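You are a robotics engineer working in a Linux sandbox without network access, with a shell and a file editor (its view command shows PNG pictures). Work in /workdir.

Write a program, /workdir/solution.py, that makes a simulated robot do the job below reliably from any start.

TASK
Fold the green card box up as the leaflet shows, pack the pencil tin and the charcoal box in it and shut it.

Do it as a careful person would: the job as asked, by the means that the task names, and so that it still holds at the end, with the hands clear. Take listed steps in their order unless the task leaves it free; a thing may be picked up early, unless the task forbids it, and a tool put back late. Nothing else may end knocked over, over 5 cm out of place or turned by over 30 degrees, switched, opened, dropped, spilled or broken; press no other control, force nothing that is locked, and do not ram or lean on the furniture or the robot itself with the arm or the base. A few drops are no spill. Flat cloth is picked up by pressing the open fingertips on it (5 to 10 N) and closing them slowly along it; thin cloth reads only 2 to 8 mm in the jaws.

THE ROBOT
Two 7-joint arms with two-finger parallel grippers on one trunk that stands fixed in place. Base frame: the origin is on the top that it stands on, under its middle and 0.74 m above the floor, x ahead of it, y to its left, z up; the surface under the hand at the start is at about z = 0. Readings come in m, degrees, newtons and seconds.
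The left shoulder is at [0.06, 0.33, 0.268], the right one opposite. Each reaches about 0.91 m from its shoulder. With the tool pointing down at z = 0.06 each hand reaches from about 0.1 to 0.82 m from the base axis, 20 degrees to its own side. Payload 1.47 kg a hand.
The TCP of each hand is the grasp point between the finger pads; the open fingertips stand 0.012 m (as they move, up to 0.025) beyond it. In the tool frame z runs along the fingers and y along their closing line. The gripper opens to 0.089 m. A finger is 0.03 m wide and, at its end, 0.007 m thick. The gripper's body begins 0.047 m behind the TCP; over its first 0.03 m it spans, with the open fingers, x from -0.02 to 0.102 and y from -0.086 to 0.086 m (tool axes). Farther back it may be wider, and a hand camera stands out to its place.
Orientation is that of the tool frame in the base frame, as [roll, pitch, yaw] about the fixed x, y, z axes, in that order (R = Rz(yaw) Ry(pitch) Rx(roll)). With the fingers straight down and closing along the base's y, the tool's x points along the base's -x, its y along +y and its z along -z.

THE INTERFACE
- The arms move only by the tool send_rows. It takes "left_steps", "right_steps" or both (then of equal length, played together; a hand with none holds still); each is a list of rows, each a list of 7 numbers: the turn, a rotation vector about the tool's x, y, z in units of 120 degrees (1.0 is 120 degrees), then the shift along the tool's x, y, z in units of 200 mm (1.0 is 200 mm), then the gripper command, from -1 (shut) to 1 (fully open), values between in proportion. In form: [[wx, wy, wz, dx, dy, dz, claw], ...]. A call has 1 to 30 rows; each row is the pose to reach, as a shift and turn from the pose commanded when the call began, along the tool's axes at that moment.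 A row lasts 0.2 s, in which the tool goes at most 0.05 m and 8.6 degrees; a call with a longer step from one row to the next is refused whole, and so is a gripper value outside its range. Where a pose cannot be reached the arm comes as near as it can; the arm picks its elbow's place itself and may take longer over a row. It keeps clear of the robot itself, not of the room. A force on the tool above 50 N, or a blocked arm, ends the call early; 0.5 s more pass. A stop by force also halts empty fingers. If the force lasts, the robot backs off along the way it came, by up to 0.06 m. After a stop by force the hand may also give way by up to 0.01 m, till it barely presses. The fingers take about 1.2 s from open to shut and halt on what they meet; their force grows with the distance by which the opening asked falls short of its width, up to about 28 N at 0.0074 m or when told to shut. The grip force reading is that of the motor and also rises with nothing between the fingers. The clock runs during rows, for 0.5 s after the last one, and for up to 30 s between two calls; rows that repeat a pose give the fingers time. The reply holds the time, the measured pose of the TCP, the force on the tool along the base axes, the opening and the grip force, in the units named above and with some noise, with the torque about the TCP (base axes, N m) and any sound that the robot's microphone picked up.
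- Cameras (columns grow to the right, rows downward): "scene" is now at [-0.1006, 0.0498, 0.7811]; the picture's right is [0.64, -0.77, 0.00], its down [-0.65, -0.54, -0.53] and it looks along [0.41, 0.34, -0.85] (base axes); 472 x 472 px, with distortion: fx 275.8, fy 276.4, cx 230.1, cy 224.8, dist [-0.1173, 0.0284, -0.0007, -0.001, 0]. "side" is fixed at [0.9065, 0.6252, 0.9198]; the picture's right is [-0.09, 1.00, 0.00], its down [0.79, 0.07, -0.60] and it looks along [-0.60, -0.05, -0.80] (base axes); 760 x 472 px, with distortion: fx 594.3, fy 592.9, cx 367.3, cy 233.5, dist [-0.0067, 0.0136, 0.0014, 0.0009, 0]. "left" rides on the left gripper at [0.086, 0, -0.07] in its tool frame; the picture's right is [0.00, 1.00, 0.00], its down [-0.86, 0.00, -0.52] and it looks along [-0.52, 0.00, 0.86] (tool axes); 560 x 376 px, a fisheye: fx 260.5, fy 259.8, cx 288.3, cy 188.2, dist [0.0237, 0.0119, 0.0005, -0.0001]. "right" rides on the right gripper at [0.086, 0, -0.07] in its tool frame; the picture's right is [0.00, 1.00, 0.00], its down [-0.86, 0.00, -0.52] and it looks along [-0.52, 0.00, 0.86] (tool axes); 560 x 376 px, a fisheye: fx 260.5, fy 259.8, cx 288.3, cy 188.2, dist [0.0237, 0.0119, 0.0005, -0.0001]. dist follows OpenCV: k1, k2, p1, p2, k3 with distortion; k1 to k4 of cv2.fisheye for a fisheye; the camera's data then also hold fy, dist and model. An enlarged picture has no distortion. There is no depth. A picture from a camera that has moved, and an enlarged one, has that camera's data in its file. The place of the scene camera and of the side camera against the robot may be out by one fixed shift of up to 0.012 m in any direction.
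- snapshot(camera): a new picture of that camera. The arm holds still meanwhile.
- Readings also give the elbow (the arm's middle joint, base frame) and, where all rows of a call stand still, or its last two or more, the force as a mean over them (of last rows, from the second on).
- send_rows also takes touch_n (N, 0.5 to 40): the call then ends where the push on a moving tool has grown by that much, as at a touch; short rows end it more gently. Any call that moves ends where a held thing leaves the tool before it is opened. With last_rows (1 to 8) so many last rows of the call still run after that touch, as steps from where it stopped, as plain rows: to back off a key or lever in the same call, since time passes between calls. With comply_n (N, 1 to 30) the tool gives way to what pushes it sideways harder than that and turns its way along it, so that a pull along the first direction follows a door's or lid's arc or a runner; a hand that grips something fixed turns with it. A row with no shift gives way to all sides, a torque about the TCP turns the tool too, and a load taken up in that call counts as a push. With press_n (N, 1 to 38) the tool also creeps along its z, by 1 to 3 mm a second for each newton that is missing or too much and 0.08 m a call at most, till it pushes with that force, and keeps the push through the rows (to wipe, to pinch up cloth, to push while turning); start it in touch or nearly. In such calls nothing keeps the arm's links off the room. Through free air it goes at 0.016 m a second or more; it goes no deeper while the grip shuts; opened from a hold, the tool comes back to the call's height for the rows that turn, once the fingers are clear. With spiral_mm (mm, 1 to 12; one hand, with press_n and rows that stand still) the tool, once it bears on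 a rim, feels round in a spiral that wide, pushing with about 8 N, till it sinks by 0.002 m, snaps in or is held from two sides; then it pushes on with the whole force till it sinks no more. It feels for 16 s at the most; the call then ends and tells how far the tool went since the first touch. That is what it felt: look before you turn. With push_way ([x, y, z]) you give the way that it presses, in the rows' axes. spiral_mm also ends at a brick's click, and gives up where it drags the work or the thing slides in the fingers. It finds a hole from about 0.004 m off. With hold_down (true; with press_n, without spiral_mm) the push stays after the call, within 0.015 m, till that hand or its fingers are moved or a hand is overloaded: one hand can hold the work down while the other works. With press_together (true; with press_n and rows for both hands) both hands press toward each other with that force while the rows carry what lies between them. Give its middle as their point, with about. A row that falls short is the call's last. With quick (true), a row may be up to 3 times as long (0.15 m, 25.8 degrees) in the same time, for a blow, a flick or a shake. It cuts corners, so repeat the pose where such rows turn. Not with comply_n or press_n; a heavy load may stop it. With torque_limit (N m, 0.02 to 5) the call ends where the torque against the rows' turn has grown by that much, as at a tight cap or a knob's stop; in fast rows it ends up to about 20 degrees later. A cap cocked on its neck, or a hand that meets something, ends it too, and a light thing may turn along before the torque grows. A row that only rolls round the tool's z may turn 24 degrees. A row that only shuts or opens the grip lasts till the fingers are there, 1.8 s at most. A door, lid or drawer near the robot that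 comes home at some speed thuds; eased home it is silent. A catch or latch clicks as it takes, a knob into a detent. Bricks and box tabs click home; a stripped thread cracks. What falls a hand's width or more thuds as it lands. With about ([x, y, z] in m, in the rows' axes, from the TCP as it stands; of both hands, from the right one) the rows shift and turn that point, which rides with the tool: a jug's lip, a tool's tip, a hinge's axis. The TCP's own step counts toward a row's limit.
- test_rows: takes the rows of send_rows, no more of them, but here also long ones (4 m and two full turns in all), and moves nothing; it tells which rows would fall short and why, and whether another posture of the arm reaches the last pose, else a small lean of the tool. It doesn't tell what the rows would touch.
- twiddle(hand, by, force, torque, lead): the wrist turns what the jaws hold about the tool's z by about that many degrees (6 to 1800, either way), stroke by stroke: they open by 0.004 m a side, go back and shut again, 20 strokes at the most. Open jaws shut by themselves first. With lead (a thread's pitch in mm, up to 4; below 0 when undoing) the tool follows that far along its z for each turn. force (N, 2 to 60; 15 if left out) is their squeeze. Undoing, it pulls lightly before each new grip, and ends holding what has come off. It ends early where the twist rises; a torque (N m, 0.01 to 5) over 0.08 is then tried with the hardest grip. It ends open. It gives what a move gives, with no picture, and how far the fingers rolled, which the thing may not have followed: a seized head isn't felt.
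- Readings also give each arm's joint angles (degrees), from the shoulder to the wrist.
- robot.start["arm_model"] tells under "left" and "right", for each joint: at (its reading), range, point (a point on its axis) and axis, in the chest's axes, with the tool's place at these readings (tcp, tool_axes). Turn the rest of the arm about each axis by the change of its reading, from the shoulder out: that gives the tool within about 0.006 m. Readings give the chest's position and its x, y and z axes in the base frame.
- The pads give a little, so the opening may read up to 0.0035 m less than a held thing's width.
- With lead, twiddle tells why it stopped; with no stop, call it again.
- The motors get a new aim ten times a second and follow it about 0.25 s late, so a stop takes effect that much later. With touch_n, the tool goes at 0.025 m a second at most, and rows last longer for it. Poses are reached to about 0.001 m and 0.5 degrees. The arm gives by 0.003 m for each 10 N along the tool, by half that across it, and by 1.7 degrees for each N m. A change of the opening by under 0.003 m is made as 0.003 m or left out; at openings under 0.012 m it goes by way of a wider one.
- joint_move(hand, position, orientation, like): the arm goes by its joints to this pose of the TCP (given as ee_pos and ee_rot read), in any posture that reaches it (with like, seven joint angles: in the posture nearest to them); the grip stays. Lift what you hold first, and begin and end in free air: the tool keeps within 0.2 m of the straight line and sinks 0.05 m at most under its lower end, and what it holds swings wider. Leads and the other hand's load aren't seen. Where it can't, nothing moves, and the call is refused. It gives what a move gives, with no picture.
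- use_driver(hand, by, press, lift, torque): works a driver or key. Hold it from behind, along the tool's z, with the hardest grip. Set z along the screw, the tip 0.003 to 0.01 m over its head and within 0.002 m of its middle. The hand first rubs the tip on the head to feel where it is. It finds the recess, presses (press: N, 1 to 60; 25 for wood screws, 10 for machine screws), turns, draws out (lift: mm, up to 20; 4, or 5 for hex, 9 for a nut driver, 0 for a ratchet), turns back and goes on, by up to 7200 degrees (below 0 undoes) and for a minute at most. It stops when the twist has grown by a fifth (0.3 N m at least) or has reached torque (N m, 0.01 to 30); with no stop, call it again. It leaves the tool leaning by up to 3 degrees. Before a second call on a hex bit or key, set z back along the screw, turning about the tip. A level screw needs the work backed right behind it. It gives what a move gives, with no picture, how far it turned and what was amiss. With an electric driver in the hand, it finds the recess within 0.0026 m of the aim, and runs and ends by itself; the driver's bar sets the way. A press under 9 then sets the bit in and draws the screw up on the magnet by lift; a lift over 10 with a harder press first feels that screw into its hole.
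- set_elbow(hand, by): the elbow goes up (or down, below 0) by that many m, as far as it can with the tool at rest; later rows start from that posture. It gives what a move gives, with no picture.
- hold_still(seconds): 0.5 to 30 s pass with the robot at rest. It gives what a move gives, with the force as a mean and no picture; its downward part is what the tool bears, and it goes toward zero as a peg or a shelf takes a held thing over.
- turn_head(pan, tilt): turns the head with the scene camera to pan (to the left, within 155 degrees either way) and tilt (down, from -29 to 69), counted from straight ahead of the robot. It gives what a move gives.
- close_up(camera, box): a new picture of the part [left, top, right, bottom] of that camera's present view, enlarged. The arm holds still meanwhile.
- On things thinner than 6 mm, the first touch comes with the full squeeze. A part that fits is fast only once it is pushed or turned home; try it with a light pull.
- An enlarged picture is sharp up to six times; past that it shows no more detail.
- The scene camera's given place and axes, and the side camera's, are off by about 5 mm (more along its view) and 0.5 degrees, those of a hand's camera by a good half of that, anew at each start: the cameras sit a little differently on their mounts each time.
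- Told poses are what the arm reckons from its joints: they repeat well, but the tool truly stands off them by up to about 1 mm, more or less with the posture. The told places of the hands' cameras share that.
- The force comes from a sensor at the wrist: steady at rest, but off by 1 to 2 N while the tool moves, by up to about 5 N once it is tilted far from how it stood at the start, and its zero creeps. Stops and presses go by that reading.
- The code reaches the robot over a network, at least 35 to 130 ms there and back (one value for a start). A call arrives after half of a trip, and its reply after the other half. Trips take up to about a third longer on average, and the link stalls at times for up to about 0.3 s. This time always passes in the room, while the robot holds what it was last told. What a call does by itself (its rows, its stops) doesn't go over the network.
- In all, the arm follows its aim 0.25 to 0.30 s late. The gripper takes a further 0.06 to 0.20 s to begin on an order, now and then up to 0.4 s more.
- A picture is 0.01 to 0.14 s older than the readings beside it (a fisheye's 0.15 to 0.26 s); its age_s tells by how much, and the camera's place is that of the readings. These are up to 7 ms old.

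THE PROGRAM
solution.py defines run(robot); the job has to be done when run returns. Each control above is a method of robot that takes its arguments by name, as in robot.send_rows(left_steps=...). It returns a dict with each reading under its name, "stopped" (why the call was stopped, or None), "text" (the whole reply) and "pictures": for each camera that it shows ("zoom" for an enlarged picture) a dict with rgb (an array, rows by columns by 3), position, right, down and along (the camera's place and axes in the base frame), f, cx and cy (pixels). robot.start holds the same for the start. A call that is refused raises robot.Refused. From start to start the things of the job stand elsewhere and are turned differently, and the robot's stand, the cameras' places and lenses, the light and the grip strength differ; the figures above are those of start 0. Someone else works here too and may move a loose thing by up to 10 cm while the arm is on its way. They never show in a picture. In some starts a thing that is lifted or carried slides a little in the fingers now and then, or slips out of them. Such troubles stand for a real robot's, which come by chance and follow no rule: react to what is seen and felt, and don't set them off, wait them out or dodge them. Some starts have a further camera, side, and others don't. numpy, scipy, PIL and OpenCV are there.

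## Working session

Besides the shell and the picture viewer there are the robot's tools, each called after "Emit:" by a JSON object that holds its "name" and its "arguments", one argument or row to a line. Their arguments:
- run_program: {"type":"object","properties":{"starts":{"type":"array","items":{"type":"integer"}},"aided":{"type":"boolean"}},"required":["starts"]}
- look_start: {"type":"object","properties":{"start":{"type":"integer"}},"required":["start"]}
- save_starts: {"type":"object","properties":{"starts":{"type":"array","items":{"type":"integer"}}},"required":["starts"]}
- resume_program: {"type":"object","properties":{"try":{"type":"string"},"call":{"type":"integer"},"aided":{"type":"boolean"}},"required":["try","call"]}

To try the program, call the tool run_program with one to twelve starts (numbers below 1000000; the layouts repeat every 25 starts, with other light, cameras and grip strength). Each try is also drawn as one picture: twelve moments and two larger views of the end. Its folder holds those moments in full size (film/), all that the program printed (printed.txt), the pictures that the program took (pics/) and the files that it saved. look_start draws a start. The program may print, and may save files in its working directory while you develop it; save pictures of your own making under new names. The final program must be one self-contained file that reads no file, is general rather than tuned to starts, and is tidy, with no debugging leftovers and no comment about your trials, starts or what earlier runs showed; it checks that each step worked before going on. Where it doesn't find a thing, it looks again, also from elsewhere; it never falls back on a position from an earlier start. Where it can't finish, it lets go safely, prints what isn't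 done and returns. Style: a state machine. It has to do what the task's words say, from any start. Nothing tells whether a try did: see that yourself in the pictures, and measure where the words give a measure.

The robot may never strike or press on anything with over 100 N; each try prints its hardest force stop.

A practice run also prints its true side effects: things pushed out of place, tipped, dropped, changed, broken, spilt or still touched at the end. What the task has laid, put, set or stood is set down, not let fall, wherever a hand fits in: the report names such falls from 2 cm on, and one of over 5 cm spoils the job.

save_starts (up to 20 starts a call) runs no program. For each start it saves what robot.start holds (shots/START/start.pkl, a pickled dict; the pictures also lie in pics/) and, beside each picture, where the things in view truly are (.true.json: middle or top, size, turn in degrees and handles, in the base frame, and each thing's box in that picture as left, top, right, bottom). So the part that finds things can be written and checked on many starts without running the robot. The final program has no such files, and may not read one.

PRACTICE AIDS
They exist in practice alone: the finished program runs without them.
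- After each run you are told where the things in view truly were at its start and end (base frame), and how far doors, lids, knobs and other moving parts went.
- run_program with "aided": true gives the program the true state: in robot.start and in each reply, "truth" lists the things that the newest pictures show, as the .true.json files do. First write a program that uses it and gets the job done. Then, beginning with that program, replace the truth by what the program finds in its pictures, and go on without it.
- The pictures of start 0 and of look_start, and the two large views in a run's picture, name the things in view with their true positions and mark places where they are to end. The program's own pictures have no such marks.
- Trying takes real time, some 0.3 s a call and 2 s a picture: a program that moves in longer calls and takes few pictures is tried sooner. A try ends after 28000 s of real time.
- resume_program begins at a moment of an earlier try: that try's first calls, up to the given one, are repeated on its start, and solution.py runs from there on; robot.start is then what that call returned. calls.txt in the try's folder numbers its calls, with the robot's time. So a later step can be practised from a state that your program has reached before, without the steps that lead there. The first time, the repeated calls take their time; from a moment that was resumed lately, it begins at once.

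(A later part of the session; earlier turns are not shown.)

```bash
cd /workdir && cat src/30_plan.py src/70_job.py
```

```text
# ---------------------------------------------------------------------------------- where to work

STEADY, WORKING = 0, 1
HOLD_TILT, HOVER = 47, 0.085
ENOUGH, AMPLE = 0.012, 0.024
MOVE_COST = 0.15
SIGN = {"right": 1, "left": -1}
TRAY = {"front wall": 89.5, "wall top": 84, "inner wall": 95,
        **{f"{side} {part}": 89.5 for side in SIGN for part in ("side", "front ear")}}
OPEN = {"back wall": 44, "lid": 12}
SHUT = {"back wall": 88, "lid": 94, "flap": 86}


class Need:
    """Fingertip points (x, y, z and maybe a tilt about x, in the box's frame) that a hand must reach,
    turned in one of these ways."""

    def __init__(self, role, width, turns, *points, offset=np.eye(4)):
        self.role, self.width, self.turns, self.points = role, width, turns, np.array([p[:3] for p in points])
        self.poses = np.array([[tip(rx(sum(p[3:])) @ R, p[:3], width) @ offset for p in points] for R in turns])


class Stage:
    """The room that a piece of work takes: the creases that it sets, points that must lie on the table,
    and the hands' needs, that of a steady hand first."""

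    def __init__(self, result, firm, *needs):
        self.result, self.needs = result, needs
        self.firm = np.vstack([rectangle(0.16, 0.16), np.reshape(firm, (-1, 3))])


def upright(*cameras):
    return [down(camera) for camera in cameras]


def holding(y, way, leans, lead=0.0):
    """The lower edge of the shut fingertips on the card at y. The hand leans about a point that lies lead behind them."""
    y, z = y - lead * sin(HOLD_TILT) * sin(way), lead * cos(HOLD_TILT)
    return Need(STEADY, 0, [leaning(way + lean, HOLD_TILT) for lean in leans], (0, y, z), (0, y, z + 0.08), offset=shift(x=0.015, z=lead))


def lid_finger(tilt):
    return [leaning(way, tilt, camera) for way in (-90, -100, -80, -110, -70) for camera in (90, -90)]


def work_stages():
    """name: the ways in which that step can be done."""
    straight, wide = (0, 8, -8, 16, -16), (0, 15, -15, 30, -30, 45, -45)
    between_ears = holding(0.064, -90, straight, 0.03)
    stages = {
        "front wall": [Stage(TRAY, [(0, -0.205, 0)], between_ears,
                             Need(WORKING, 0.045, upright(0, 180), (0, -0.176, 0), (0, -0.07, 0.005),
                                  (0, -0.158, 0.068, 38), (0, -0.06, 0.043, 38), (0, -0.075, HOVER)))],
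        "flap": [Stage({"flap": 58}, [(0, 0.34, 0)], holding(0.19, 90, wide + (60, -60, 75, -75, 90, -90)),
                       Need(WORKING, 0.03, upright(0, 180), (0, 0.321, 0, -5), (0, 0.25, 0.03, -16), (0, 0.28, 0.09, -16)))],
        "back wall": [Stage(OPEN, [],
                            Need(STEADY, 0.035, upright(0, 180), (0, FRONT_WALL_Y, 0.03), (0, FRONT_WALL_Y, 0.03, 12)),
                            Need(WORKING, 0, lid_finger(50), (0, 0.35, 0.015), (0, 0.165, 0.135), (0, 0.085, 0.04)))],
        "lid": [Stage(SHUT, [], Need(STEADY, 0, [leaning(90, 25, 180)], (0, -0.13, 0.04), (0, -0.08, 0.055, -15)),
                      Need(WORKING, 0, lid_finger(45), (0, 0.22, 0.08), (0, 0.08, 0.125), (0, 0.015, 0.06)))],
    }
    for name, y in PACKED_Y.items():
        stages[name] = [Stage({}, [], Need(WORKING, 0.06, upright(0, 180), (0, y, 0.008), (0, y, 0.09)))]
    for side, s in SIGN.items():
        leans = np.array([0, 10, -10, 20, 30, 40, 50, 60]) * s
        stages[f"{side} side"] = [
            Stage({f"{side} side": 88, f"{side} front ear": -20, f"{side} back ear": -20}, [(s * 0.155, end * 0.02, 0)],
                  holding(end * 0.058, end * -90, end * leans),
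                  Need(WORKING, 0.06, upright(end * -90), (s * 0.118, end * 0.02, 0), (s * 0.02, end * -0.035, 0.02),
                       (s * 0.118, end * 0.02, HOVER)))
            for end in (1, -1)]
        stages[f"{side} wing"] = [
            Stage({f"{side} wing": 92}, [(s * 0.14, y, 0), (0, 0.28, 0)], holding(y + end * 0.027, end * -90, end * leans[:n]),
                  Need(WORKING, 0.04, upright(end * -90), (s * 0.116, y, 0), (s * 0.03, y - end * 0.05, 0.015),
                       (s * 0.116, y, HOVER)))
            for end, y, n in ((1, 0.235, 8), (-1, 0.205, 4))]
        for ear, end, holds in (("back", 1, [holding(0.262, -90, wide), holding(-0.058, 90, straight)]),
                                ("front", -1, [between_ears])):
            sweep = Need(WORKING, 0, upright(0, 180, -90), (s * 0.115, end * 0.12, 0.01), (s * 0.05, end * 0.055, 0.01),
                         (s * 0.125, end * 0.05, 0.05), (s * 0.05, end * 0.095, 0.075))
            stages[f"{side} {ear} ear"] = [Stage({f"{side} {ear} ear": 92}, hold.points[0] * [1, 1.1, 0], hold, sweep) for hold in holds]
    return stages


STAGES = work_stages()


def wall_grips(angles):
    """The poses (in the box's frame) at which a hand can take the box by a wall that stands."""
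    grips = []
    if angles["inner wall"] > 80:
        grips += [tip(R, (x, FRONT_WALL_Y, 0.03)) for x in (0, 0.03, -0.03) for R in upright(0, 180)]
    for side, s in SIGN.items():
        if angles[f"{side} side"] > 75 and angles["back wall"] < 20:
            grips += [tip(R, (s * 0.0865, y, 0.03)) for y in (0, 0.04, -0.04) for R in upright(-90, 90)]
    return np.array(grips)


def edge_pushes():
    """Where a push turns the flat blank: a frame on its edge with x inward, the point that it turns about, and which way."""
    middle, gyration, pushes = np.array([0, 0.06, 0]), 0.145, []
    edges = ((123, 245, 180), (123, 195, 180), (71, 305, 197), (134, -100, 180), (136, -50, 180), (82, -168, 180), (110, -137, 90))
    for (x, y, way), s in itertools.product(edges, (1, -1)):
        edge = flat((s * x / 1000, y / 1000, 90 + s * (way - 90)))
        lever = np.cross(edge[:3, 3] - middle, edge[:3, 0])[2]
        pushes.append((edge, middle + gyration ** 2 / lever * edge[:3, 1], np.sign(lever)))
    return pushes


# Where the open fingertips can press on the flat blank, the most central first.
DRAG_SPOTS = np.array([(x, y, CARD) for y in (0, 0.05, -0.05, 0.1, -0.1, 0.15, 0.2, -0.145, 0.245, 0.285)
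                       for x in (0, 0.035, -0.035, 0.09, -0.09) if abs(x) < 0.04 or abs(y) < 0.11])


def in_parts(function, places, size=2000):
    return np.concatenate([function(places[i:i + size]) for i in range(0, max(len(places), 1), size)])


def chain(successors, node):
    """A node and those that follow it in a tree of shortest ways."""
    return [node] + (chain(successors, successors[node]) if successors[node] >= 0 else [])


def card_room(room, card, firm, places):
    """The room that the card has toward the furniture and the table's edge, and what stands up toward the robot."""
    B = flat(places)
    return np.minimum.reduce([room.to_furniture(apply(B, card)).min(-1) - 0.003, room.on_table(apply(B, firm)).min(-1) + 0.005,
                              room.to_robot(apply(B, card[card[:, 2] > 0.015])).min(-1, initial=1) + 0.005])


def rate(room, stage, card, hands, places):
    """For each place, the room (up to AMPLE) that a stage has there, then the best turn for each of its needs."""
    B, rating = flat(places), np.zeros((len(places), 1 + len(stage.needs)))
    score = rating[:, 0]
    score[:] = np.minimum(card_room(room, card, stage.firm, places), AMPLE)
    steady = np.zeros((len(places), len(hand_balls(0)) + ARM_BALLS, 3))
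    for k, need in enumerate(stage.needs):
        best = np.full(len(places), -1.0)
        in_reach = norm(apply(B, need.points) - SHOULDER[hands[need.role]] * [1, 1, 0]).max(-1) < (0.75 if need.turns[0][2, 2] < -0.99 else 0.88)
        for j, poses in enumerate(need.poses):
            rows = np.nonzero((score > 0) & (best < score) & in_reach)[0]
            centres, radii, free = room.fit(hands[need.role], B[rows, None] @ poses, need.width)
            free = np.minimum(free.min(-1), score[rows])
            if k:
                mine, other = (centres[free > 0], radii), (steady[rows[free > 0], None], radii)
                arms_apart = np.minimum(apart(some(mine, 0, ARM_BALLS), other), apart(some(mine, ARM_BALLS), some(other, 0, ARM_BALLS)))
                free[free > 0] = np.minimum(free[free > 0], arms_apart.min(-1) - room.caution)
            better = free > best[rows]
            best[rows[better]], rating[rows[better], 1 + k] = free[better], j
            if need.role == STEADY:
                steady[rows[better]] = centres[better, 0]
        score[:] = best
    return rating


def grip_room(room, grips, places):
    """The room that the best grip of either hand has at each place."""
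    B, best = flat(places), np.full(len(places), -1.0)
    for hand, grip in itertools.product(HANDS, grips):
        rows = np.nonzero((best < AMPLE) & (norm(places[:, :2] - SHOULDER[hand][:2]) < 0.82))[0]
        best[rows] = np.maximum(best[rows], room.fit(hand, B[rows] @ grip, 0.035)[2])
    return best


def drag_room(room, places):
    """The room that the best spot for drawing the flat blank has at each place."""
    cells = np.round(apply(flat(places), DRAG_SPOTS) / 0.02)
    cells, index = np.unique(cells[..., 0] + 1j * cells[..., 1], return_inverse=True)
    spots = 0.02 * np.c_[cells.real, cells.imag, 0 * cells.real]
    free = grip_room(room, [tip(R, (0, 0, CARD)) for R in upright(0, 90, 180, -90)], spots)
    return np.minimum(free, room.on_table(spots) - 0.04)[index].reshape(len(places), -1).max(-1) - 0.01


def near_item(name, places, points, radii=0.0):
    """How near these points or balls come to a loose thing at each of its places."""
    def nearest(part):
        outside = abs(apply(np.linalg.inv(flat(part)), points)) - np.array(ITEMS[name]) * [0.5, 0.5, 1]
        return (norm(np.maximum(outside, 0)) - radii).min(-1)

    return in_parts(nearest, places, 200)


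def near_items(card, items, places):
    """How near the card, at each of its places, comes to the loose things (name: place)."""
    nearest = np.ones(len(places))
    for name, place in items.items():
        x, y, _ = coordinates(np.linalg.inv(flat(place)), apply(flat(places), card))
        nearest = np.minimum(nearest, np.maximum(abs(x) - ITEMS[name][0] / 2, abs(y) - ITEMS[name][1] / 2).min(-1))
    return nearest


class Map:
    """The places that the box can be slid to from where it is, each with the cost of the way there."""

    def __init__(self, room, angles, items, start, reach, turn):
        grips, card = wall_grips(angles), card_points(angles, 0.05)
        step = np.array([0.02, 0.02, 7.5] if turn else [0.01, 0.01, 7.5])
        half = np.round([reach, reach, turn] / step).astype(int)
        cells = np.argwhere(np.ones(2 * half + 1))
        places = start + (cells - half) * step
        inside = (room.on_table(places * [1, 1, 0]) > 0.03) & (room.to_leaflet(places * [1, 1, 0]) > 0.07)
        cells, places = cells[inside], places[inside]
        free = in_parts(lambda part: card_room(room, card, rectangle(0.15, 0.15), part), places)
        origin = np.argmin(norm((places - start) / step))
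        least = min(0, free[origin] - 0.002)
        rows = np.nonzero(free > least)[0]
        handled = in_parts(lambda part: grip_room(room, grips, part), places[rows]) if len(grips) else drag_room(room, places[rows])
        free[rows] = np.minimum(free[rows], handled)
        keep = (free > least) | (np.arange(len(free)) == origin)
        cells, self.places, free, origin = cells[keep], places[keep], free[keep], keep[:origin].sum()
        blocked = in_parts(lambda part: near_items(card, items, part), self.places) < 0.02
        toll = 1 + 3 * np.clip(1 - free / AMPLE, 0, 3) + 2 * blocked
        a, b = cKDTree(cells).query_pairs(1.8, output_type="ndarray").T
        lengths = norm((self.places[a] - self.places[b]) * [1, 1, 0.002 if len(grips) else 0.004]) * (toll[a] + toll[b]) / 2
        graph = coo_matrix((lengths, (a, b)), (len(cells), len(cells)))
        self.cost, self.previous = dijkstra(graph, directed=False, indices=origin, return_predecessors=True)
        self.cost = 0.5 * np.log1p(self.cost / 0.5) + MOVE_COST * blocked
        self.step = step * (half > 0)

    def route(self, node):
        return self.places[chain(self.previous, node)[::-1]]


class Station:
    """A step's stage at the best of some places, with its hands (steady, working) and how each is turned."""

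    def __init__(self, room, angles, name, stage, hands, places):
        self.name, self.stage, self.hands = name, stage, hands
        self.card = np.vstack([card_points(angles, 0.05), card_points({**angles, **stage.result}, 0.05)])
        rating = in_parts(lambda part: rate(room, stage, self.card, hands, part), places)
        self.rooms, best = rating[:, 0], np.argmax(rating[:, 0])
        self.place, self.room, self.route = places[best], rating[best, 0], places[best, None]
        self.turns = [need.turns[int(j)] for need, j in zip(stage.needs, rating[best, 1:])]
        self.poses = [need.poses[int(j)] for need, j in zip(stage.needs, rating[best, 1:])]

    def room_for(self, name, places):
        """How far a loose thing at these places is from the box on its route, and from the hands at their work."""
        card = apply(flat(np.vstack([self.route[:-1:3], self.place])), self.card).reshape(-1, 3)
        nearest = near_item(name, places, card)
        for need, poses in zip(self.stage.needs, self.poses):
            balls = hand_balls(need.width)
            centres = apply(flat(self.place) @ poses, balls[:, :3]).reshape(-1, 3)
            nearest = np.minimum(nearest, near_item(name, places, centres, np.tile(balls[:, 3], len(poses))))
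        return nearest


def stations(room, angles, names, places):
    return [Station(room, angles, name, stage, (OTHER[hand], hand), places)
            for name in names for stage in STAGES[name] for hand in HANDS]


def cramped(room):
    """What too little room is worth, as a way to slide the box."""
    return np.where(room > 0, 10 * (AMPLE - room) + 80 * np.maximum(ENOUGH - room, 0), np.inf)


def find_station(room, angles, items, place, names, later):
    """A station for one of these steps that has room, takes little moving of the box and suits the later steps too."""
    here = stations(room, angles, names, place[None])
    best = max(here, key=lambda station: station.room)
    if best.room >= ENOUGH:
        return best
    ranges = ((0.16, 45), (0.3, 75), (1.1, 195)) if len(wall_grips(angles)) else ((0.16, 0), (0.3, 0), (1.1, 120))
    for reach, turn in ranges:
        area = Map(room, angles, items, place, reach, turn)
        found = stations(room, angles, names, area.places)
        costs = np.array([area.cost + cramped(station.rooms) for station in found])
        if costs.min() < 2 * reach + 0.1:
            break
    if MOVE_COST + costs.min() >= cramped(best.room):
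        if best.room <= 0:
            raise Failed(f"found no place with room for the {names[0]}")
        return best
    cost = costs.min(0)
    if reach > 1 and "front wall" in later:
        roomy = np.max([other.rooms for other in stations(room, {**angles, **TRAY}, ["front wall"], area.places)], 0)
        cost += 2 * cKDTree(area.places[roomy >= roomy.max() - 0.008, :2]).query(area.places[:, :2])[0] * (roomy.max() > 0)
    nodes = np.nonzero(cost < cost.min() + 3 * MOVE_COST)[0]
    for name in (names[1:] and names) + later[:3]:
        if len(nodes):
            nodes = nodes[np.max([other.rooms for other in stations(room, angles, [name], area.places[nodes])], 0) > ENOUGH + 0.004]
            cost[nodes] -= MOVE_COST
    node = np.argmin(cost)
    best, route = found[np.argmin(costs[:, node])], area.route(node)
    around = np.array(list(itertools.product((0, -0.3, 0.3), repeat=3))) * area.step
    best = Station(room, angles, best.name, best.stage, best.hands, route[-1] + around)
    best.route = np.vstack([route, best.place])
    return best


# ---------------------------------------------------------------------------------- the state machine

STEPS = (("right side", "left side"), ("right back ear", "left back ear"), ("right front ear", "left front ear"),
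         ("front wall",), ("right wing", "left wing"), ("flap",), ("back wall",), ("pencil tin",), ("charcoal box",), ("lid",))
GOOD_ANGLES = {"side": (81, 98), "ear": (86, 112), "wing": (86, 106), "flap": (45, 80), "back wall": (32, 75),
               "front wall": (82, 97), "lid": (86, 102)}
TRIES, MOVES = 6, 60


class Job:
    """Each state is a method that does its part and returns the next state."""

    def __init__(self, robot):
        self.arms = Arms(robot)
        self.eyes = Eyes(self.arms)
        self.hands = Hands(self.arms, self.eyes)
        self.done, self.worked, self.surveyed = set(), None, False
        self.failures, self.moves = 0, 0

    def remaining(self):
        return [names for group in STEPS if (names := [name for name in group if name not in self.done])]

    def survey(self):
        for hand in HANDS:
            self.arms.lift(hand, TRAVEL_Z)
        self.eyes.survey()
        self.surveyed = True
        return self.choose

    def choose(self):
        """Picks the next step and where to do it."""
        if not self.remaining():
            return self.finish
        (now, *later), eyes, hands = self.remaining(), self.eyes, self.hands
        eyes.watch_leaflet()
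        station = find_station(self.arms.room, eyes.angles, eyes.loose(), place_of(eyes.box()), now, sum(later, []))
        hands.begin(station)
        if hands.obstacle():
            state = self.clear
        elif len(station.route) > 1:
            state = self.shift_box
        else:
            state = self.pack if station.name in ITEMS else self.crease
        if (state != self.crease or not hands.holds_for(station)) and hands.release():
            eyes.look_at_box(slack=2)
            return self.choose
        return state

    def clear(self):
        """Puts a loose thing out of the way."""
        self.park(self.hands.obstacle(), HANDS)
        return self.moved

    def shift_box(self):
        hands, route = self.hands, self.hands.station.route
        if len(wall_grips(self.eyes.angles)):
            hands.slide(route)
            self.eyes.look_at_box()
        else:
            goal = route[np.argmin(np.r_[(norm(route[:, :2] - route[0, :2]) < 0.08) & (abs(route[:, 2] - route[0, 2]) < 20), False]) - 1]
            if abs(goal[2] - route[0, 2]) < 5 or not hands.nudge(goal):
                hands.drag(goal)
        return self.moved

    def moved(self):
        self.moves += 1
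        if self.moves > MOVES:
            raise Failed("things don't come to lie where they should")
        return self.choose

    def crease(self):
        hands, station = self.hands, self.hands.station
        self.worked = station.name
        if station.name in ("back wall", "lid"):
            (hands.lid if station.name == "lid" else hands.back_wall)(station)
        else:
            hands.hold(station)
            {"ear": hands.ear, "wall": hands.front_wall}.get(station.name.split()[-1], hands.fold)(station)
        return self.check

    def check(self):
        """Looks whether the crease of the last step stands as it should."""
        name, result = self.hands.station.name, self.hands.station.stage.result
        self.eyes.angles.update(result)
        self.eyes.look_at_box(self.worked)
        low, high = GOOD_ANGLES.get(name) or GOOD_ANGLES[name.split()[-1]]
        if not low <= self.eyes.angles[name] <= high:
            raise Failed(f"the {name} stands at {self.eyes.angles[name]:.0f} degrees")
        if name == "front wall":
            self.eyes.angles.update(result)
        return self.step_done

    def pack(self):
        hands, name, hand = self.hands, self.hands.station.name, self.hands.station.hands[WORKING]
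        grasps = item_grasps(name, (0, 8, -8))
        packed = np.array([shift(y=PACKED_Y[name], z=CARD) @ flat((0, 0, turn)) @ grasps for turn in (0, 180)])
        there = self.arms.room.fit(hand, hands.box() @ packed, 0.06)[2]
        free = np.minimum(np.minimum(hands.grasp_room(name, hand, grasps, self.eyes.items[name][None])[0], there.max(0)), ENOUGH)
        i = np.argmax(free)
        if free[i] < 0.004:
            self.park(name, [hand])
            return self.moved
        hands.pick(name, hand, grasps[i])
        hands.put_in_box(name, packed[np.argmax(there[:, i]), i])
        return self.step_done

    def park(self, name, takers):
        """Moves a loose thing to where it is in nobody's way and one of these hands can take it up."""
        hands, room, eyes = self.hands, self.arms.room, self.eyes
        start, grasps = eyes.items[name], item_grasps(name, (0, 8, -8, 15, -15, 30, -30))
        places = np.array([(x, y, start[2] + turn) for x in np.arange(-0.2, 0.8, 0.03) for y in np.arange(-0.9, 0.9, 0.03)
                           for turn in range(0, 360, 30)])
        corners = apply(flat(places), rectangle(*ITEMS[name][:2]))
        places = places[np.minimum(room.on_table(corners), room.to_furniture(corners)).min(-1) > 0.03]
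        free = np.max([in_parts(lambda part: hands.grasp_room(name, taker, grasps[:2], part).max(1), places) for taker in takers], 0)
        places, free = places[free > AMPLE], free[free > AMPLE]
        away = np.minimum(hands.station.room_for(name, places), near_item(name, places, eyes.solid_points(without=name)))
        places, free, away = (part[away > 0.025] for part in (places, free, away))
        bare = eyes.shot("scene").evidence("bare wood", apply(flat(places), rim(rectangle(0.14, 0.08), 0.02)[0])).mean(-1)
        cost = (norm((places - start) * [1, 1, 0]) + 0.0005 * abs(wrap(places[:, 2] - start[2])) - 0.15 * bare
                + 3 * np.maximum(0.16 - away, 0) + 5 * np.maximum(0.05 - free, 0))
        options = []
        for hand in HANDS:
            free = np.minimum(hands.grasp_room(name, hand, grasps, start[None])[0], ENOUGH)
            detour = 0.6 * (behind_mast(hand, places) != behind_mast(hand, start))
            for i in np.argsort(-free, kind="stable")[:min(4, (free > 0).sum())]:
                there = in_parts(lambda part: hands.grasp_room(name, hand, grasps[i, None], part)[:, 0], places)
                options += [(cost[k] + detour[k] + cramped(free[i]) + cramped(there[k]) + 0.005 * i, hand, i, k) for k in np.nonzero(there > ENOUGH)[0]]
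        if not options:
            raise Failed(f"found no way to move the {name}")
        _, hand, i, k = min(options)
        hands.pick(name, hand, grasps[i])
        hands.put(name, flat(places[k]) @ grasps[i], places[k])

    def step_done(self):
        self.done.add(self.hands.station.name)
        self.worked, self.failures, self.moves, self.arms.room.caution = None, 0, 0, 0.0
        return self.choose

    def after(self, failure):
        """The state that follows a failure."""
        harmless = isinstance(failure, (Changed, Cramped))
        self.moves += 2 * harmless
        self.failures += not harmless or self.moves > MOVES
        if isinstance(failure, Cramped) and self.surveyed:
            self.arms.room.caution = (self.arms.room.caution + 0.006) % 0.02
        return self.recover if self.failures < TRIES else self.finish if self.failures == TRIES else None

    def recover(self):
        """Hands off, then a fresh look."""
        self.let_go()
        if not self.surveyed:
            return self.survey
        self.eyes.taken &= self.done
        self.eyes.look_at_box(self.worked, slack=2)
        return self.choose

    def let_go(self):
        arms = self.arms
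        if arms.loaded:
            self.hands.unload()
        for hand in HANDS:
            if not self.hands.holding or hand != self.hands.holding[0]:
                arms.aim[hand] = arms.pose(hand)
                if arms.reading[f"{hand}_grip_force"] > 10 and arms.width(hand) > 0.0005:
                    arms.grip(hand, arms.width(hand) + 0.015)
                arms.lift(hand, 0.12)
        self.hands.release()
        self.eyes.tie(None)
        arms.busy = None

    def finish(self):
        self.let_go()


def run(robot):
    job = Job(robot)
    state = job.survey
    while state:
        try:
            state = state()
        except Failed as failure:
            print(f"Trouble: {failure}.")
            state = job.after(failure)
    missing = sum(job.remaining(), [])
    print(f"Not done: {', '.join(missing)}." if missing else "The box is folded, packed and shut.")
```

```bash
cd /workdir && cat src/40_arms.py src/50_shot.py
```

```text
# ---------------------------------------------------------------------------------- moving the arms

# The room that a travelling arm keeps: to its limits and the robot; hand and elbow to the leaflet, then to the walls;
# to the table and what is on it; hand and elbow to the other arm.
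MARGINS = np.array([0.008, 0.014, 0.022, 0.022, 0.02, 0.02, 0.012, 0.014, 0.028, 0.028])
DRIFT = 0.03
LOAD, LOAD_RADIUS = np.array([(x, 0, 0.005) for x in (-0.045, 0, 0.045)]), 0.028


def polar(hand, M):
    """A pose as azimuth, radius and height about the shoulder, the fingers' lean (two numbers) and their roll."""
    offset = M[:3, 3] - SHOULDER[hand]
    R = rz(-heading(offset)) @ M[:3, :3]
    lean = unit(np.cross(-UP, R[:, 2])) * np.degrees(np.arccos(np.clip(-R[2, 2], -1, 1)))
    return np.array([heading(offset), norm(offset[:2]), M[2, 3], lean[0], lean[1], heading(spin(lean).T @ R[:, 0])])


def from_polar(hand, q):
    azimuth, radius, height, _, _, roll = q.T
    position = np.stack([radius * cos(azimuth), radius * sin(azimuth), height], -1) + SHOULDER[hand] * [1, 1, 0]
    return pose(rz(azimuth) @ spin(q[:, 3:] * [1, 1, 0]) @ down(roll), position)


def rows_between(a, b):
    """About how many rows it takes from one polar pose to another."""
    azimuth, radius, height, lean_x, lean_y, roll = (b - a).T
    length = np.sqrt((np.radians(azimuth) * (a + b).T[1] / 2) ** 2 + radius ** 2 + height ** 2)
    return np.maximum(length / 0.038, np.sqrt(lean_x ** 2 + lean_y ** 2 + (azimuth + roll) ** 2) / 7.6) + 0.1 * length / 0.038


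def drift(hand, M, joints, planned):
    """How far apart the arm's links are in two postures for one pose."""
    return norm(posture(hand, M, 0, joints)[0] - posture(hand, M, 0, planned)[0]).max()


def sag(hand, M, joints):
    """How much the elbow has to rise to be where the plans reckon with, or None if it needn't."""
    planned = solve(hand, M)
    rise = np.diff(links(hand, np.array([joints, planned]))[:, 3, 3, 2])[0]
    return max(rise + 0.003, 0.01) if drift(hand, M, joints, planned) > (DRIFT if rise > -0.001 else 4 * DRIFT) else None


class Arms:
    """Both arms: their last readings and orders, straight moves, and ways round what stands in the room."""

    def __init__(self, robot):
        self.robot, self.reading = robot, robot.start
        self.aim = {hand: self.pose(hand) for hand in HANDS}
        self.opening = {hand: self.width(hand) for hand in HANDS}
        self.room, self.clutter = None, None
        self.busy, self.loaded = None, None
        self.random = np.random.default_rng(0)

    def call(self, control, **arguments):
        try:
            reply = getattr(self.robot, control)(**arguments)
        except self.robot.Refused as refusal:
            raise Failed(f"{control} was refused: {refusal}") from refusal
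        self.reading = {**self.reading, **reply}
        return reply

    def pose(self, hand):
        turn = Rotation.from_euler("xyz", self.reading[f"{hand}_ee_rot"], degrees=True)
        return pose(turn.as_matrix(), self.reading[f"{hand}_ee_pos"])

    def width(self, hand):
        return self.reading[f"{hand}_gripper_width"]

    def force(self, hand):
        return np.array(self.reading[f"{hand}_ft_force"])

    def joints(self, hand):
        return np.array(self.reading[f"{hand}_joint angles"]) * MIRROR[hand]

    def balls(self, hand):
        return posture(hand, self.pose(hand), self.width(hand), self.joints(hand))[:2]

    def wait(self, seconds):
        self.call("hold_still", seconds=float(seconds))

    def row(self, hand, goal, width):
        aim = self.aim[hand]
        step = aim[:3, :3].T @ (goal[:3, 3] - aim[:3, 3])
        return np.r_[turn_between(aim, goal) / 120, step / 0.2, np.clip(width / 0.0445 - 1, -1, 1)]

    def move(self, hand, *waypoints, step=0.04, turn=8.0, pause=0, **options):
        """Goes straight through poses or (pose, opening) pairs. Tells whether touch_n ended the move."""
        track, start, opening = [], self.aim[hand], self.opening[hand]
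        for waypoint in waypoints:
            goal, width = waypoint if isinstance(waypoint, tuple) else (waypoint, opening)
            distance, angle = gap(start, goal)
            n = int(np.ceil(max(distance / step, angle / turn, abs(width - opening) / 0.015, 1) - 1e-6))
            track += [(between(start, goal, i / n), opening + (width - opening) * i / n) for i in range(1, n + 1)]
            start, opening = goal, width
        track += [(start, opening)] * pause
        for _ in range(len(track) + 5):
            rows = list(itertools.takewhile(lambda r: abs(r).max() <= 1, (self.row(hand, *entry) for entry in track[:30])))
            reply = self.call("send_rows", **{f"{hand}_steps": np.array(rows).tolist()}, **options)
            stopped, done = reply["stopped"], len(rows)
            if stopped and (number := re.search(r"row (\d+)", stopped)):
                done = min(int(number.group(1)), done)
            self.aim[hand], self.opening[hand] = track[done - 1]
            if any("out of reach" in key for key in reply) and gap(self.aim[hand], self.pose(hand))[0] > 0.006:
                self.aim[hand] = self.pose(hand)
                raise Cramped(f"the {hand} arm falls short")
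            if stopped or "press_n" in options:
                self.aim[hand] = self.pose(hand)
            if stopped and "touch_n" in options and "as much as" in stopped:
                return True
            if stopped and ("left the tool" not in stopped or hand == self.loaded):
                raise Failed(f"the {hand} arm was stopped: {stopped}")
            track = track[done - 1 if stopped else done:]
            if not track:
                return False
        raise Failed(f"the {hand} arm keeps being stopped")

    def arrive(self, hand, tolerance=0.0012):
        """Makes sure, in free air, that the hand is where it was sent."""
        goal = self.aim[hand]
        for attempt in range(4):
            distance, angle = gap(self.pose(hand), goal)
            if distance < tolerance * max(1, attempt) and angle < 0.7 * max(1, attempt):
                return
            if attempt == 0:
                self.wait(0.5)
                continue
            self.aim[hand] = self.pose(hand)
            if attempt == 3 or distance > 0.05:
                raise Cramped(f"the {hand} hand doesn't get to where it was sent")
            self.move(hand, goal, step=0.01, pause=2)

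    def straighten(self, hand):
        """Brings a sunken elbow back up."""
        for _ in range(6):
            before = self.joints(hand)
            if rise := sag(hand, self.aim[hand], before):
                self.call("set_elbow", hand=hand, by=float(rise))
            if drift(hand, self.aim[hand], self.joints(hand), before) < 0.01:
                return

    def grip(self, hand, width):
        self.move(hand, (self.aim[hand], width), pause=2)
        return self.width(hand)

    def lift(self, hand, height, step=0.02):
        """Straight up to a TCP at least that high, as far as the arm can."""
        with contextlib.suppress(Cramped):
            self.move(hand, shift(z=max(0, height - self.aim[hand][2, 3])) @ self.aim[hand], step=step)
        self.aim[hand] = self.pose(hand)

    def clearance(self, hand, poses, width, clutter, others, joints=None):
        """For each pose, the room left in each of the respects that MARGINS lists; others is a set of balls or None."""
        centres, radii, gaps = self.room.gaps(hand, poses, width, joints)
        tool = some((centres, radii), LOWER_BALLS)
        if hand == self.loaded:
            load = apply(poses, LOAD)
            tool = np.hstack([tool[0], load]), np.r_[tool[1], [LOAD_RADIUS] * len(LOAD)]
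            gaps[:, 1:3] = np.minimum(gaps[:, 1:3], np.stack([self.room.to_robot(load), self.room.to_furniture(load)], -1).min(1) - LOAD_RADIUS)
        return np.c_[gaps, (tool[0][..., 2] - tool[1]).min(-1), apart(tool, (clutter, 0.005 + 0.12 * np.maximum(clutter[:, 2] - 0.06, 0))),
                     np.transpose([apart(part, others) if others else np.ones(len(poses))
                                   for part in (tool, some((centres, radii), 0, LOWER_BALLS))])]

    def scatter(self, ends, count):
        """Random polar poses near two ends and between them, some with the arm drawn in."""
        random, scale = self.random, np.linspace(0.05, 1, count) ** 0.7
        nearer = random.integers(0, 2, count)
        poses = ends[nearer] + random.random((count, 1)) ** 2 * (ends[1 - nearer] - ends[nearer]) * 0.6
        poses += random.normal(size=poses.shape) * scale[:, None] * [14, 0, 0, 5, 5, 25]
        poses[:, 1] += scale * (random.uniform(0.2, 0.6, count) - poses[:, 1]) * (random.random(count) < 0.6)
        poses[:, 2] = np.minimum(poses[:, 2] + scale * random.uniform(0, 0.35, count), max(TRAVEL_Z, ends[:, 2].max()))
        erect, in_plane, rolled = random.random((3, count)) < scale ** 0.5 / 2
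        poses[erect, 3:5] *= 0.3
        poses[in_plane, 3], poses[in_plane, 4] = 0, ends[nearer[in_plane], 4]
        poses[rolled, 5] = ends[np.argmax(abs(ends[:, 4])), 5]
        low, high = ends.min(0), ends.max(0)
        poses[::8] = random.uniform([low[0], 0.17, 0.19, 0, 0, low[5] - 40], [high[0], 0.23, TRAVEL_Z, 0, 0, high[5] + 40], poses[::8].shape)
        return poses

    def way(self, hand, goal, width, others, care=1.0):
        """A short way to the goal that keeps clear, or None, as legs: poses and the joint angles at their end.
        It is sought in a net of random poses."""
        ends, clutter = np.array([self.aim[hand], goal]), self.clutter()
        at_ends = self.clearance(hand, ends, width, clutter, others, np.array([self.joints(hand), solve(hand, goal)]))
        nodes = np.array([polar(hand, M) for M in ends])
        twist = max(35 / care ** 2, abs(self.joints(hand) - solve(hand, ends[0]))[3:].max() + 10)

        def keeps_clear(poses, joints=None, grace=0.0):
            away = norm(poses[:, None, :3, 3] - ends[:, :3, 3])
            needed = np.minimum(care * MARGINS, (at_ends - 0.003 + 0.12 * care ** 2 * away[..., None]).min(1))
            return (self.clearance(hand, poses, width, clutter, others, joints) >= needed - grace).all(-1)

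        def leg(a, b, joints):
            """The poses from node a to node b and the joint angles at its end, if the arm gets there in good posture."""
            poses = from_polar(hand, np.linspace(nodes[a], nodes[b], 2 * int(rows_between(nodes[a], nodes[b]) + 1) + 1))
            if not keeps_clear(poses[1::3], grace=0.03).all():
                return None
            joints = np.array(list(itertools.accumulate(poses[1:], lambda seed, M: solve(hand, M, seed), initial=joints)))
            planned = solve(hand, poses[-1])
            if abs(joints[-1] - planned)[3:].max() < twist and keeps_clear(poses, joints).all():
                return list(poses[2::2]), planned if sag(hand, poses[-1], joints[-1]) else joints[-1]
            return None

        def free(polars):
            return in_parts(lambda part: keeps_clear(from_polar(hand, part), grace=0.002), polars, 300)

        if direct := leg(0, 1, self.joints(hand)):
            return [direct]
        for count in (500, 2500):
            more = self.scatter(nodes[:2], count)
            nodes = np.vstack([nodes, more[free(more)]])
            effort = rows_between(nodes[:, None], nodes) * (1 + (hand == self.loaded) * 10 * (nodes[:, 2:3] + nodes[:, 2]))
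            near = effort <= np.sort(effort)[:, :12].max(1)
            near[:2] = effort[:2] <= np.sort(effort[:2])[:, :50].max(1, keepdims=True)
            a, b = np.nonzero(np.triu(near | near.T, 1))
            net = np.zeros_like(effort)
            net[a, b] = effort[a, b] * free((nodes[a] + nodes[b]) / 2)
            for _ in range(25):
                onward = dijkstra(net, directed=False, indices=1, return_predecessors=True)[1]
                path, joints, node = [], self.joints(hand), 0
                while onward[node] >= 0:
                    step = next(((n, found) for n in chain(onward, node)[:0:-1] if (found := leg(node, n, joints))), None)
                    if not step:
                        net[node, onward[node]] = net[onward[node], node] = 0
                        break
                    node, (_, joints) = step
                    path.append(step[1])
                if node == 1:
                    return path
                if onward[0] < 0:
                    break
        return None

    def follow(self, hand, legs, width):
        """Tells whether the hand got to the end; it stops where its joints aren't as the next leg was planned."""
        for poses, joints in legs:
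            self.move(hand, (poses[0], width), *poses[1:], step=0.025 if hand == self.loaded else 0.045, turn=8.4)
            self.straighten(hand)
            if abs(self.joints(hand) - joints).max() > 15 and poses is not legs[-1][0]:
                return False
        self.arrive(hand)
        return True

    def go(self, hand, goal, width, care):
        """Tells whether the hand got to the goal on a way that keeps clear."""
        for _ in range(8):
            legs = self.way(hand, goal, max(width, self.width(hand)), self.balls(OTHER[hand]), care)
            if not legs or self.follow(hand, legs, width):
                return bool(legs)
        return False

    def give_way(self, hand, balls, shunned=None):
        """Takes the arm to a near resting pose that is clear of these balls and the other arm, and far from the shunned ones."""
        now, width, other = polar(hand, self.aim[hand]), self.opening[hand], self.balls(OTHER[hand])
        rests = np.array(list(itertools.product(MIRROR[hand][0] * np.arange(-135, 76, 10), (0.25, 0.32, 0.4, 0.5, 0.6),
                                                (0.2, TRAVEL_Z), [0], [0], {np.clip(now[5], -140, 140), now[5] / 2})))
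        poses = from_polar(hand, rests)
        good = np.nonzero((self.clearance(hand, poses, width, self.clutter(), other) > MARGINS + 0.003).all(-1))[0]
        away, far = (in_parts(lambda part: apart(posture(hand, part, width), them), poses[good], 50) for them in (balls, shunned or balls))
        effort = (0.3 * rows_between(now, rests[good]) + 200 * np.maximum(0.08 - np.minimum(away, far), 0)
                  + 0.12 * np.maximum(MIRROR[hand][0] * rests[good, 0], 0) + self.random.random(len(good)))
        for i, care in zip(good[away > 0.015][np.argsort(effort[away > 0.015])][::4], (1.0, 1.0, 0.8, 0.8, 0.6)):
            if self.go(hand, poses[i], width, care):
                return
        raise Cramped(f"the {hand} arm finds nowhere to rest")

    def make_room(self, hand, poses, width, passing=()):
        """An idle other arm gives way to the hand at these poses, and as far as it can to those that the hand is passing."""
        other, swept = OTHER[hand], []
        for part in (poses, [*poses, *passing]):
            centres, radii, _ = posture(hand, np.array(part), width)
            swept.append((centres.reshape(-1, 3), np.tile(radii, len(centres))))
        if other != self.busy and apart(swept[1], self.balls(other)) < MARGINS[-1]:
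            self.give_way(other, *swept)

    def travel(self, hand, goal, width, then=()):
        """Takes the hand to the goal. An idle other arm gives way, also to the poses that then follow."""
        wide, passing = max(width, self.width(hand)), []
        for care in (1.0, 0.8, 0.6):
            self.aim[hand] = self.pose(hand)
            with contextlib.suppress(Cramped):
                self.make_room(hand, [goal, *then], wide, passing)
                if self.go(hand, goal, width, care):
                    return
                passing = [M for poses, _ in self.way(hand, goal, wide, None) or [] for M in poses]
        raise Cramped(f"the {hand} arm finds no clear way")
# ---------------------------------------------------------------------------------- pictures

HAND_CAMERA = pose(np.array([[0, 1, 0], [-0.856, 0, -0.517], [-0.517, 0, 0.856]]).T, (0.086, 0, -0.07))

WOOD = np.array([1.19, 1, 0.72])
# How much a colour looks like each thing's: above 0 it does. red and blue are ratios to green.
LOOKS = {
    "card": lambda red, blue, green: np.minimum(0.88 + 9 / green - red, 0.85 - blue) / 0.09,
    "pencil tin": lambda red, blue, green: np.minimum(blue + 0.3 * red - 1.29, np.minimum(red - 0.5, 1.4 - red)) / 0.12,
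    "charcoal box": lambda red, blue, green: np.minimum((red - 1.08 - 48 / (green + 16)) / 0.12, (0.72 - blue) / 0.08),
    "leaflet": lambda red, blue, green: np.minimum(np.minimum(blue - 0.5 * red - 0.24, red - 0.85) / 0.05, (green - 70) / 30),
    "table": lambda red, blue, green: (1.43 - red) / 0.14,
    "bare wood": lambda red, blue, green: np.minimum(1.5 - red, red - 1) / 0.08,
    "anything": lambda red, blue, green: green,
}


def fixed_balls():
    """Balls that cover the mast, the arms' columns and their base plates."""
    parts = MAST + PLUGS + list(COLUMN.values())
    balls = np.array([(*centre, radius) for a, b, radius in parts for centre in np.linspace(a, b, int(norm(np.subtract(b, a)) / radius) + 2)])
    return balls[balls[:, 2] < 0.55, :3], balls[balls[:, 2] < 0.55, 3]


def joined(*sets):
    return np.vstack([balls[0] for balls in sets]), np.concatenate([balls[1] for balls in sets])


def hidden(eye, points, balls):
    """Whether a ball stands between the eye and each point. Balls at the eye itself don't count."""
    centres, radii = balls[0] - eye, balls[1]
    far = norm(centres) > np.maximum(radii + 0.005, 0.055)
    rays = points - eye
    along = np.clip(unit(rays) @ centres[far].T, 0, norm(rays)[..., None])
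    return (dot(centres, centres)[far] - 2 * along * (unit(rays) @ centres[far].T) + along ** 2 < radii[far] ** 2).any(-1)


def balanced(rgb):
    """The picture without its colour cast, as told by the well-lit wood of the table."""
    ratios = (rgb / rgb[..., 1:2])[(rgb[..., 1] > 110) & (rgb[..., 0] < 250)]
    wood = ratios[(abs(ratios - WOOD) < (0.16, 1, 0.12)).all(-1) & (ratios[:, 0] - ratios[:, 2] > 0.3)]
    return rgb * np.float32(WOOD / np.median(wood, 0)) if len(wood) > 2000 else rgb


class Shot:
    """A picture, its camera's pose, and the balls that may hide things in it: the robot's, or those and the leaflet's."""

    def __init__(self, picture, robot, hand=None):
        self.picture, self.robot, self.balls, self.hand = picture, robot, robot, hand
        axes = Rotation.from_matrix(np.array([picture["right"], picture["down"], picture["along"]]).T).as_matrix()
        self.told = self.camera = pose(axes, picture["position"])
        self.colours = np.moveaxis(balanced(cv2.GaussianBlur(picture["rgb"].astype(np.float32), (0, 0), 0.7) + 6), -1, 0)
        self.charts = {}

    def sample(self, pixels):
        """Red, green and blue at the pixels."""
        return np.array([map_coordinates(plane, np.moveaxis(pixels, -1, 0)[::-1], order=1, mode="nearest") for plane in self.colours])

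    def chart(self, thing):
        """From -1 to 1, how much each pixel looks like the thing; 0 where it is too dark or shows the robot."""
        if thing not in self.charts:
            red, green, blue = self.colours
            chart = np.clip(LOOKS[thing](red / green, blue / green, green), -1, 1) * np.clip(self.colours.max(0) / 15 - 1, 0, 1)
            if thing in ITEMS and self.hand:
                chart = cv2.morphologyEx(chart, cv2.MORPH_CLOSE, np.ones((13, 13)))
            (centres, radii), turns = self.robot if thing == "leaflet" else self.balls, np.arange(0, 360, 20)[:, None]
            for ray, radius in zip(centres - self.camera[:3, 3], radii):
                if norm(ray) > max(radius + 0.005, 0.055) and dot(unit(ray), self.camera[:3, 2]) > 0.3:
                    across = unit(np.cross(ray, UP + 0.01))
                    ring = ray + (cos(turns) * across + sin(turns) * np.cross(unit(ray), across)) * radius / np.sqrt(1 - radius ** 2 / dot(ray, ray))
                    cv2.fillConvexPoly(chart, cv2.convexHull(self.project(ring + self.camera[:3, 3])[0].astype(np.int32)), 0)
            self.charts[thing] = chart
        return self.charts[thing]

    def evidence(self, thing, points):
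        """The same for points in the room; 0 where they are out of the picture."""
        pixels, seen = self.project(points)
        column, row = np.moveaxis(np.round(pixels * seen[..., None]).astype(int), -1, 0)
        return self.chart(thing)[row, column] * seen

    def project(self, points, camera=None):
        """Columns and rows of the points, and whether they are in the picture."""
        picture, k = self.picture, self.picture.get("dist")
        x, y, z = coordinates(np.linalg.inv(self.camera if camera is None else camera), points)
        off_axis = np.arctan2(np.hypot(x, y), z)
        if picture.get("model") == "fisheye":
            scale = off_axis * np.polyval([*k[::-1], 1], off_axis ** 2) / (np.hypot(x, y) + 1e-12)
            u, v, inside = x * scale, y * scale, off_axis < 1.1
        else:
            u, v, inside = x / np.maximum(z, 0.01), y / np.maximum(z, 0.01), off_axis < 0.93
            if k is not None:
                r2 = np.minimum(u * u + v * v, 2)
                scale = np.polyval([k[4], k[1], k[0], 1], r2)
                u, v = (u * scale + 2 * k[2] * u * v + k[3] * (r2 + 2 * u * u), v * scale + k[2] * (r2 + 2 * v * v) + 2 * k[3] * u * v)
        pixels = np.stack([picture["f"] * u + picture["cx"], picture.get("fy", picture["f"]) * v + picture["cy"]], -1)
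        return pixels, inside & ((pixels > 2) & (pixels < np.array(picture["rgb"].shape[1::-1]) - 3)).all(-1)


def grid(place, reach, step):
    """Places round this one; reach and step are each a length and an angle."""
    counts = np.round(np.divide(reach, step)).astype(int)[[0, 0, 1]]
    return place + (np.argwhere(np.ones(2 * counts + 1)) - counts) * np.array(step)[[0, 0, 1]]


def likeness(shot, thing, shape, places):
    """Up to 1, how well a thing at each place suits the picture; shape is (points on it, points beside it)."""
    on, beside = (shot.evidence(thing, apply(flat(places), points)) for points in shape)
    return on.mean(-1) - np.maximum(beside, 0).sum(-1) / max(1, beside.shape[-1])


def locate(shots, thing, shape, places, step, count=1):
    """The places, refined from the best of these, at which a thing suits the pictures best; each with its score."""
    def scores(part):
        return sum(likeness(shot, thing, shape, part) for shot in shots)

    found, rough = [], in_parts(scores, places, 300)
    for _ in range(count):
        best = places[np.argmax(rough)]
        rough[(norm((places - best) * [1, 1, 0]) < 3 * step[0]) & (abs(wrap(places[:, 2] - best[2])) < 3 * step[1])] = -np.inf
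        for scale in (0.5, 0.25, 0.12):
            around = grid(best, np.multiply(step, 2 * scale), np.multiply(step, scale))
            fine = scores(around)
            best = around[fine >= fine.max() - 1e-6].mean(0)
        found.append((best, fine.max()))
    return sorted(found, key=lambda entry: -entry[1])
```

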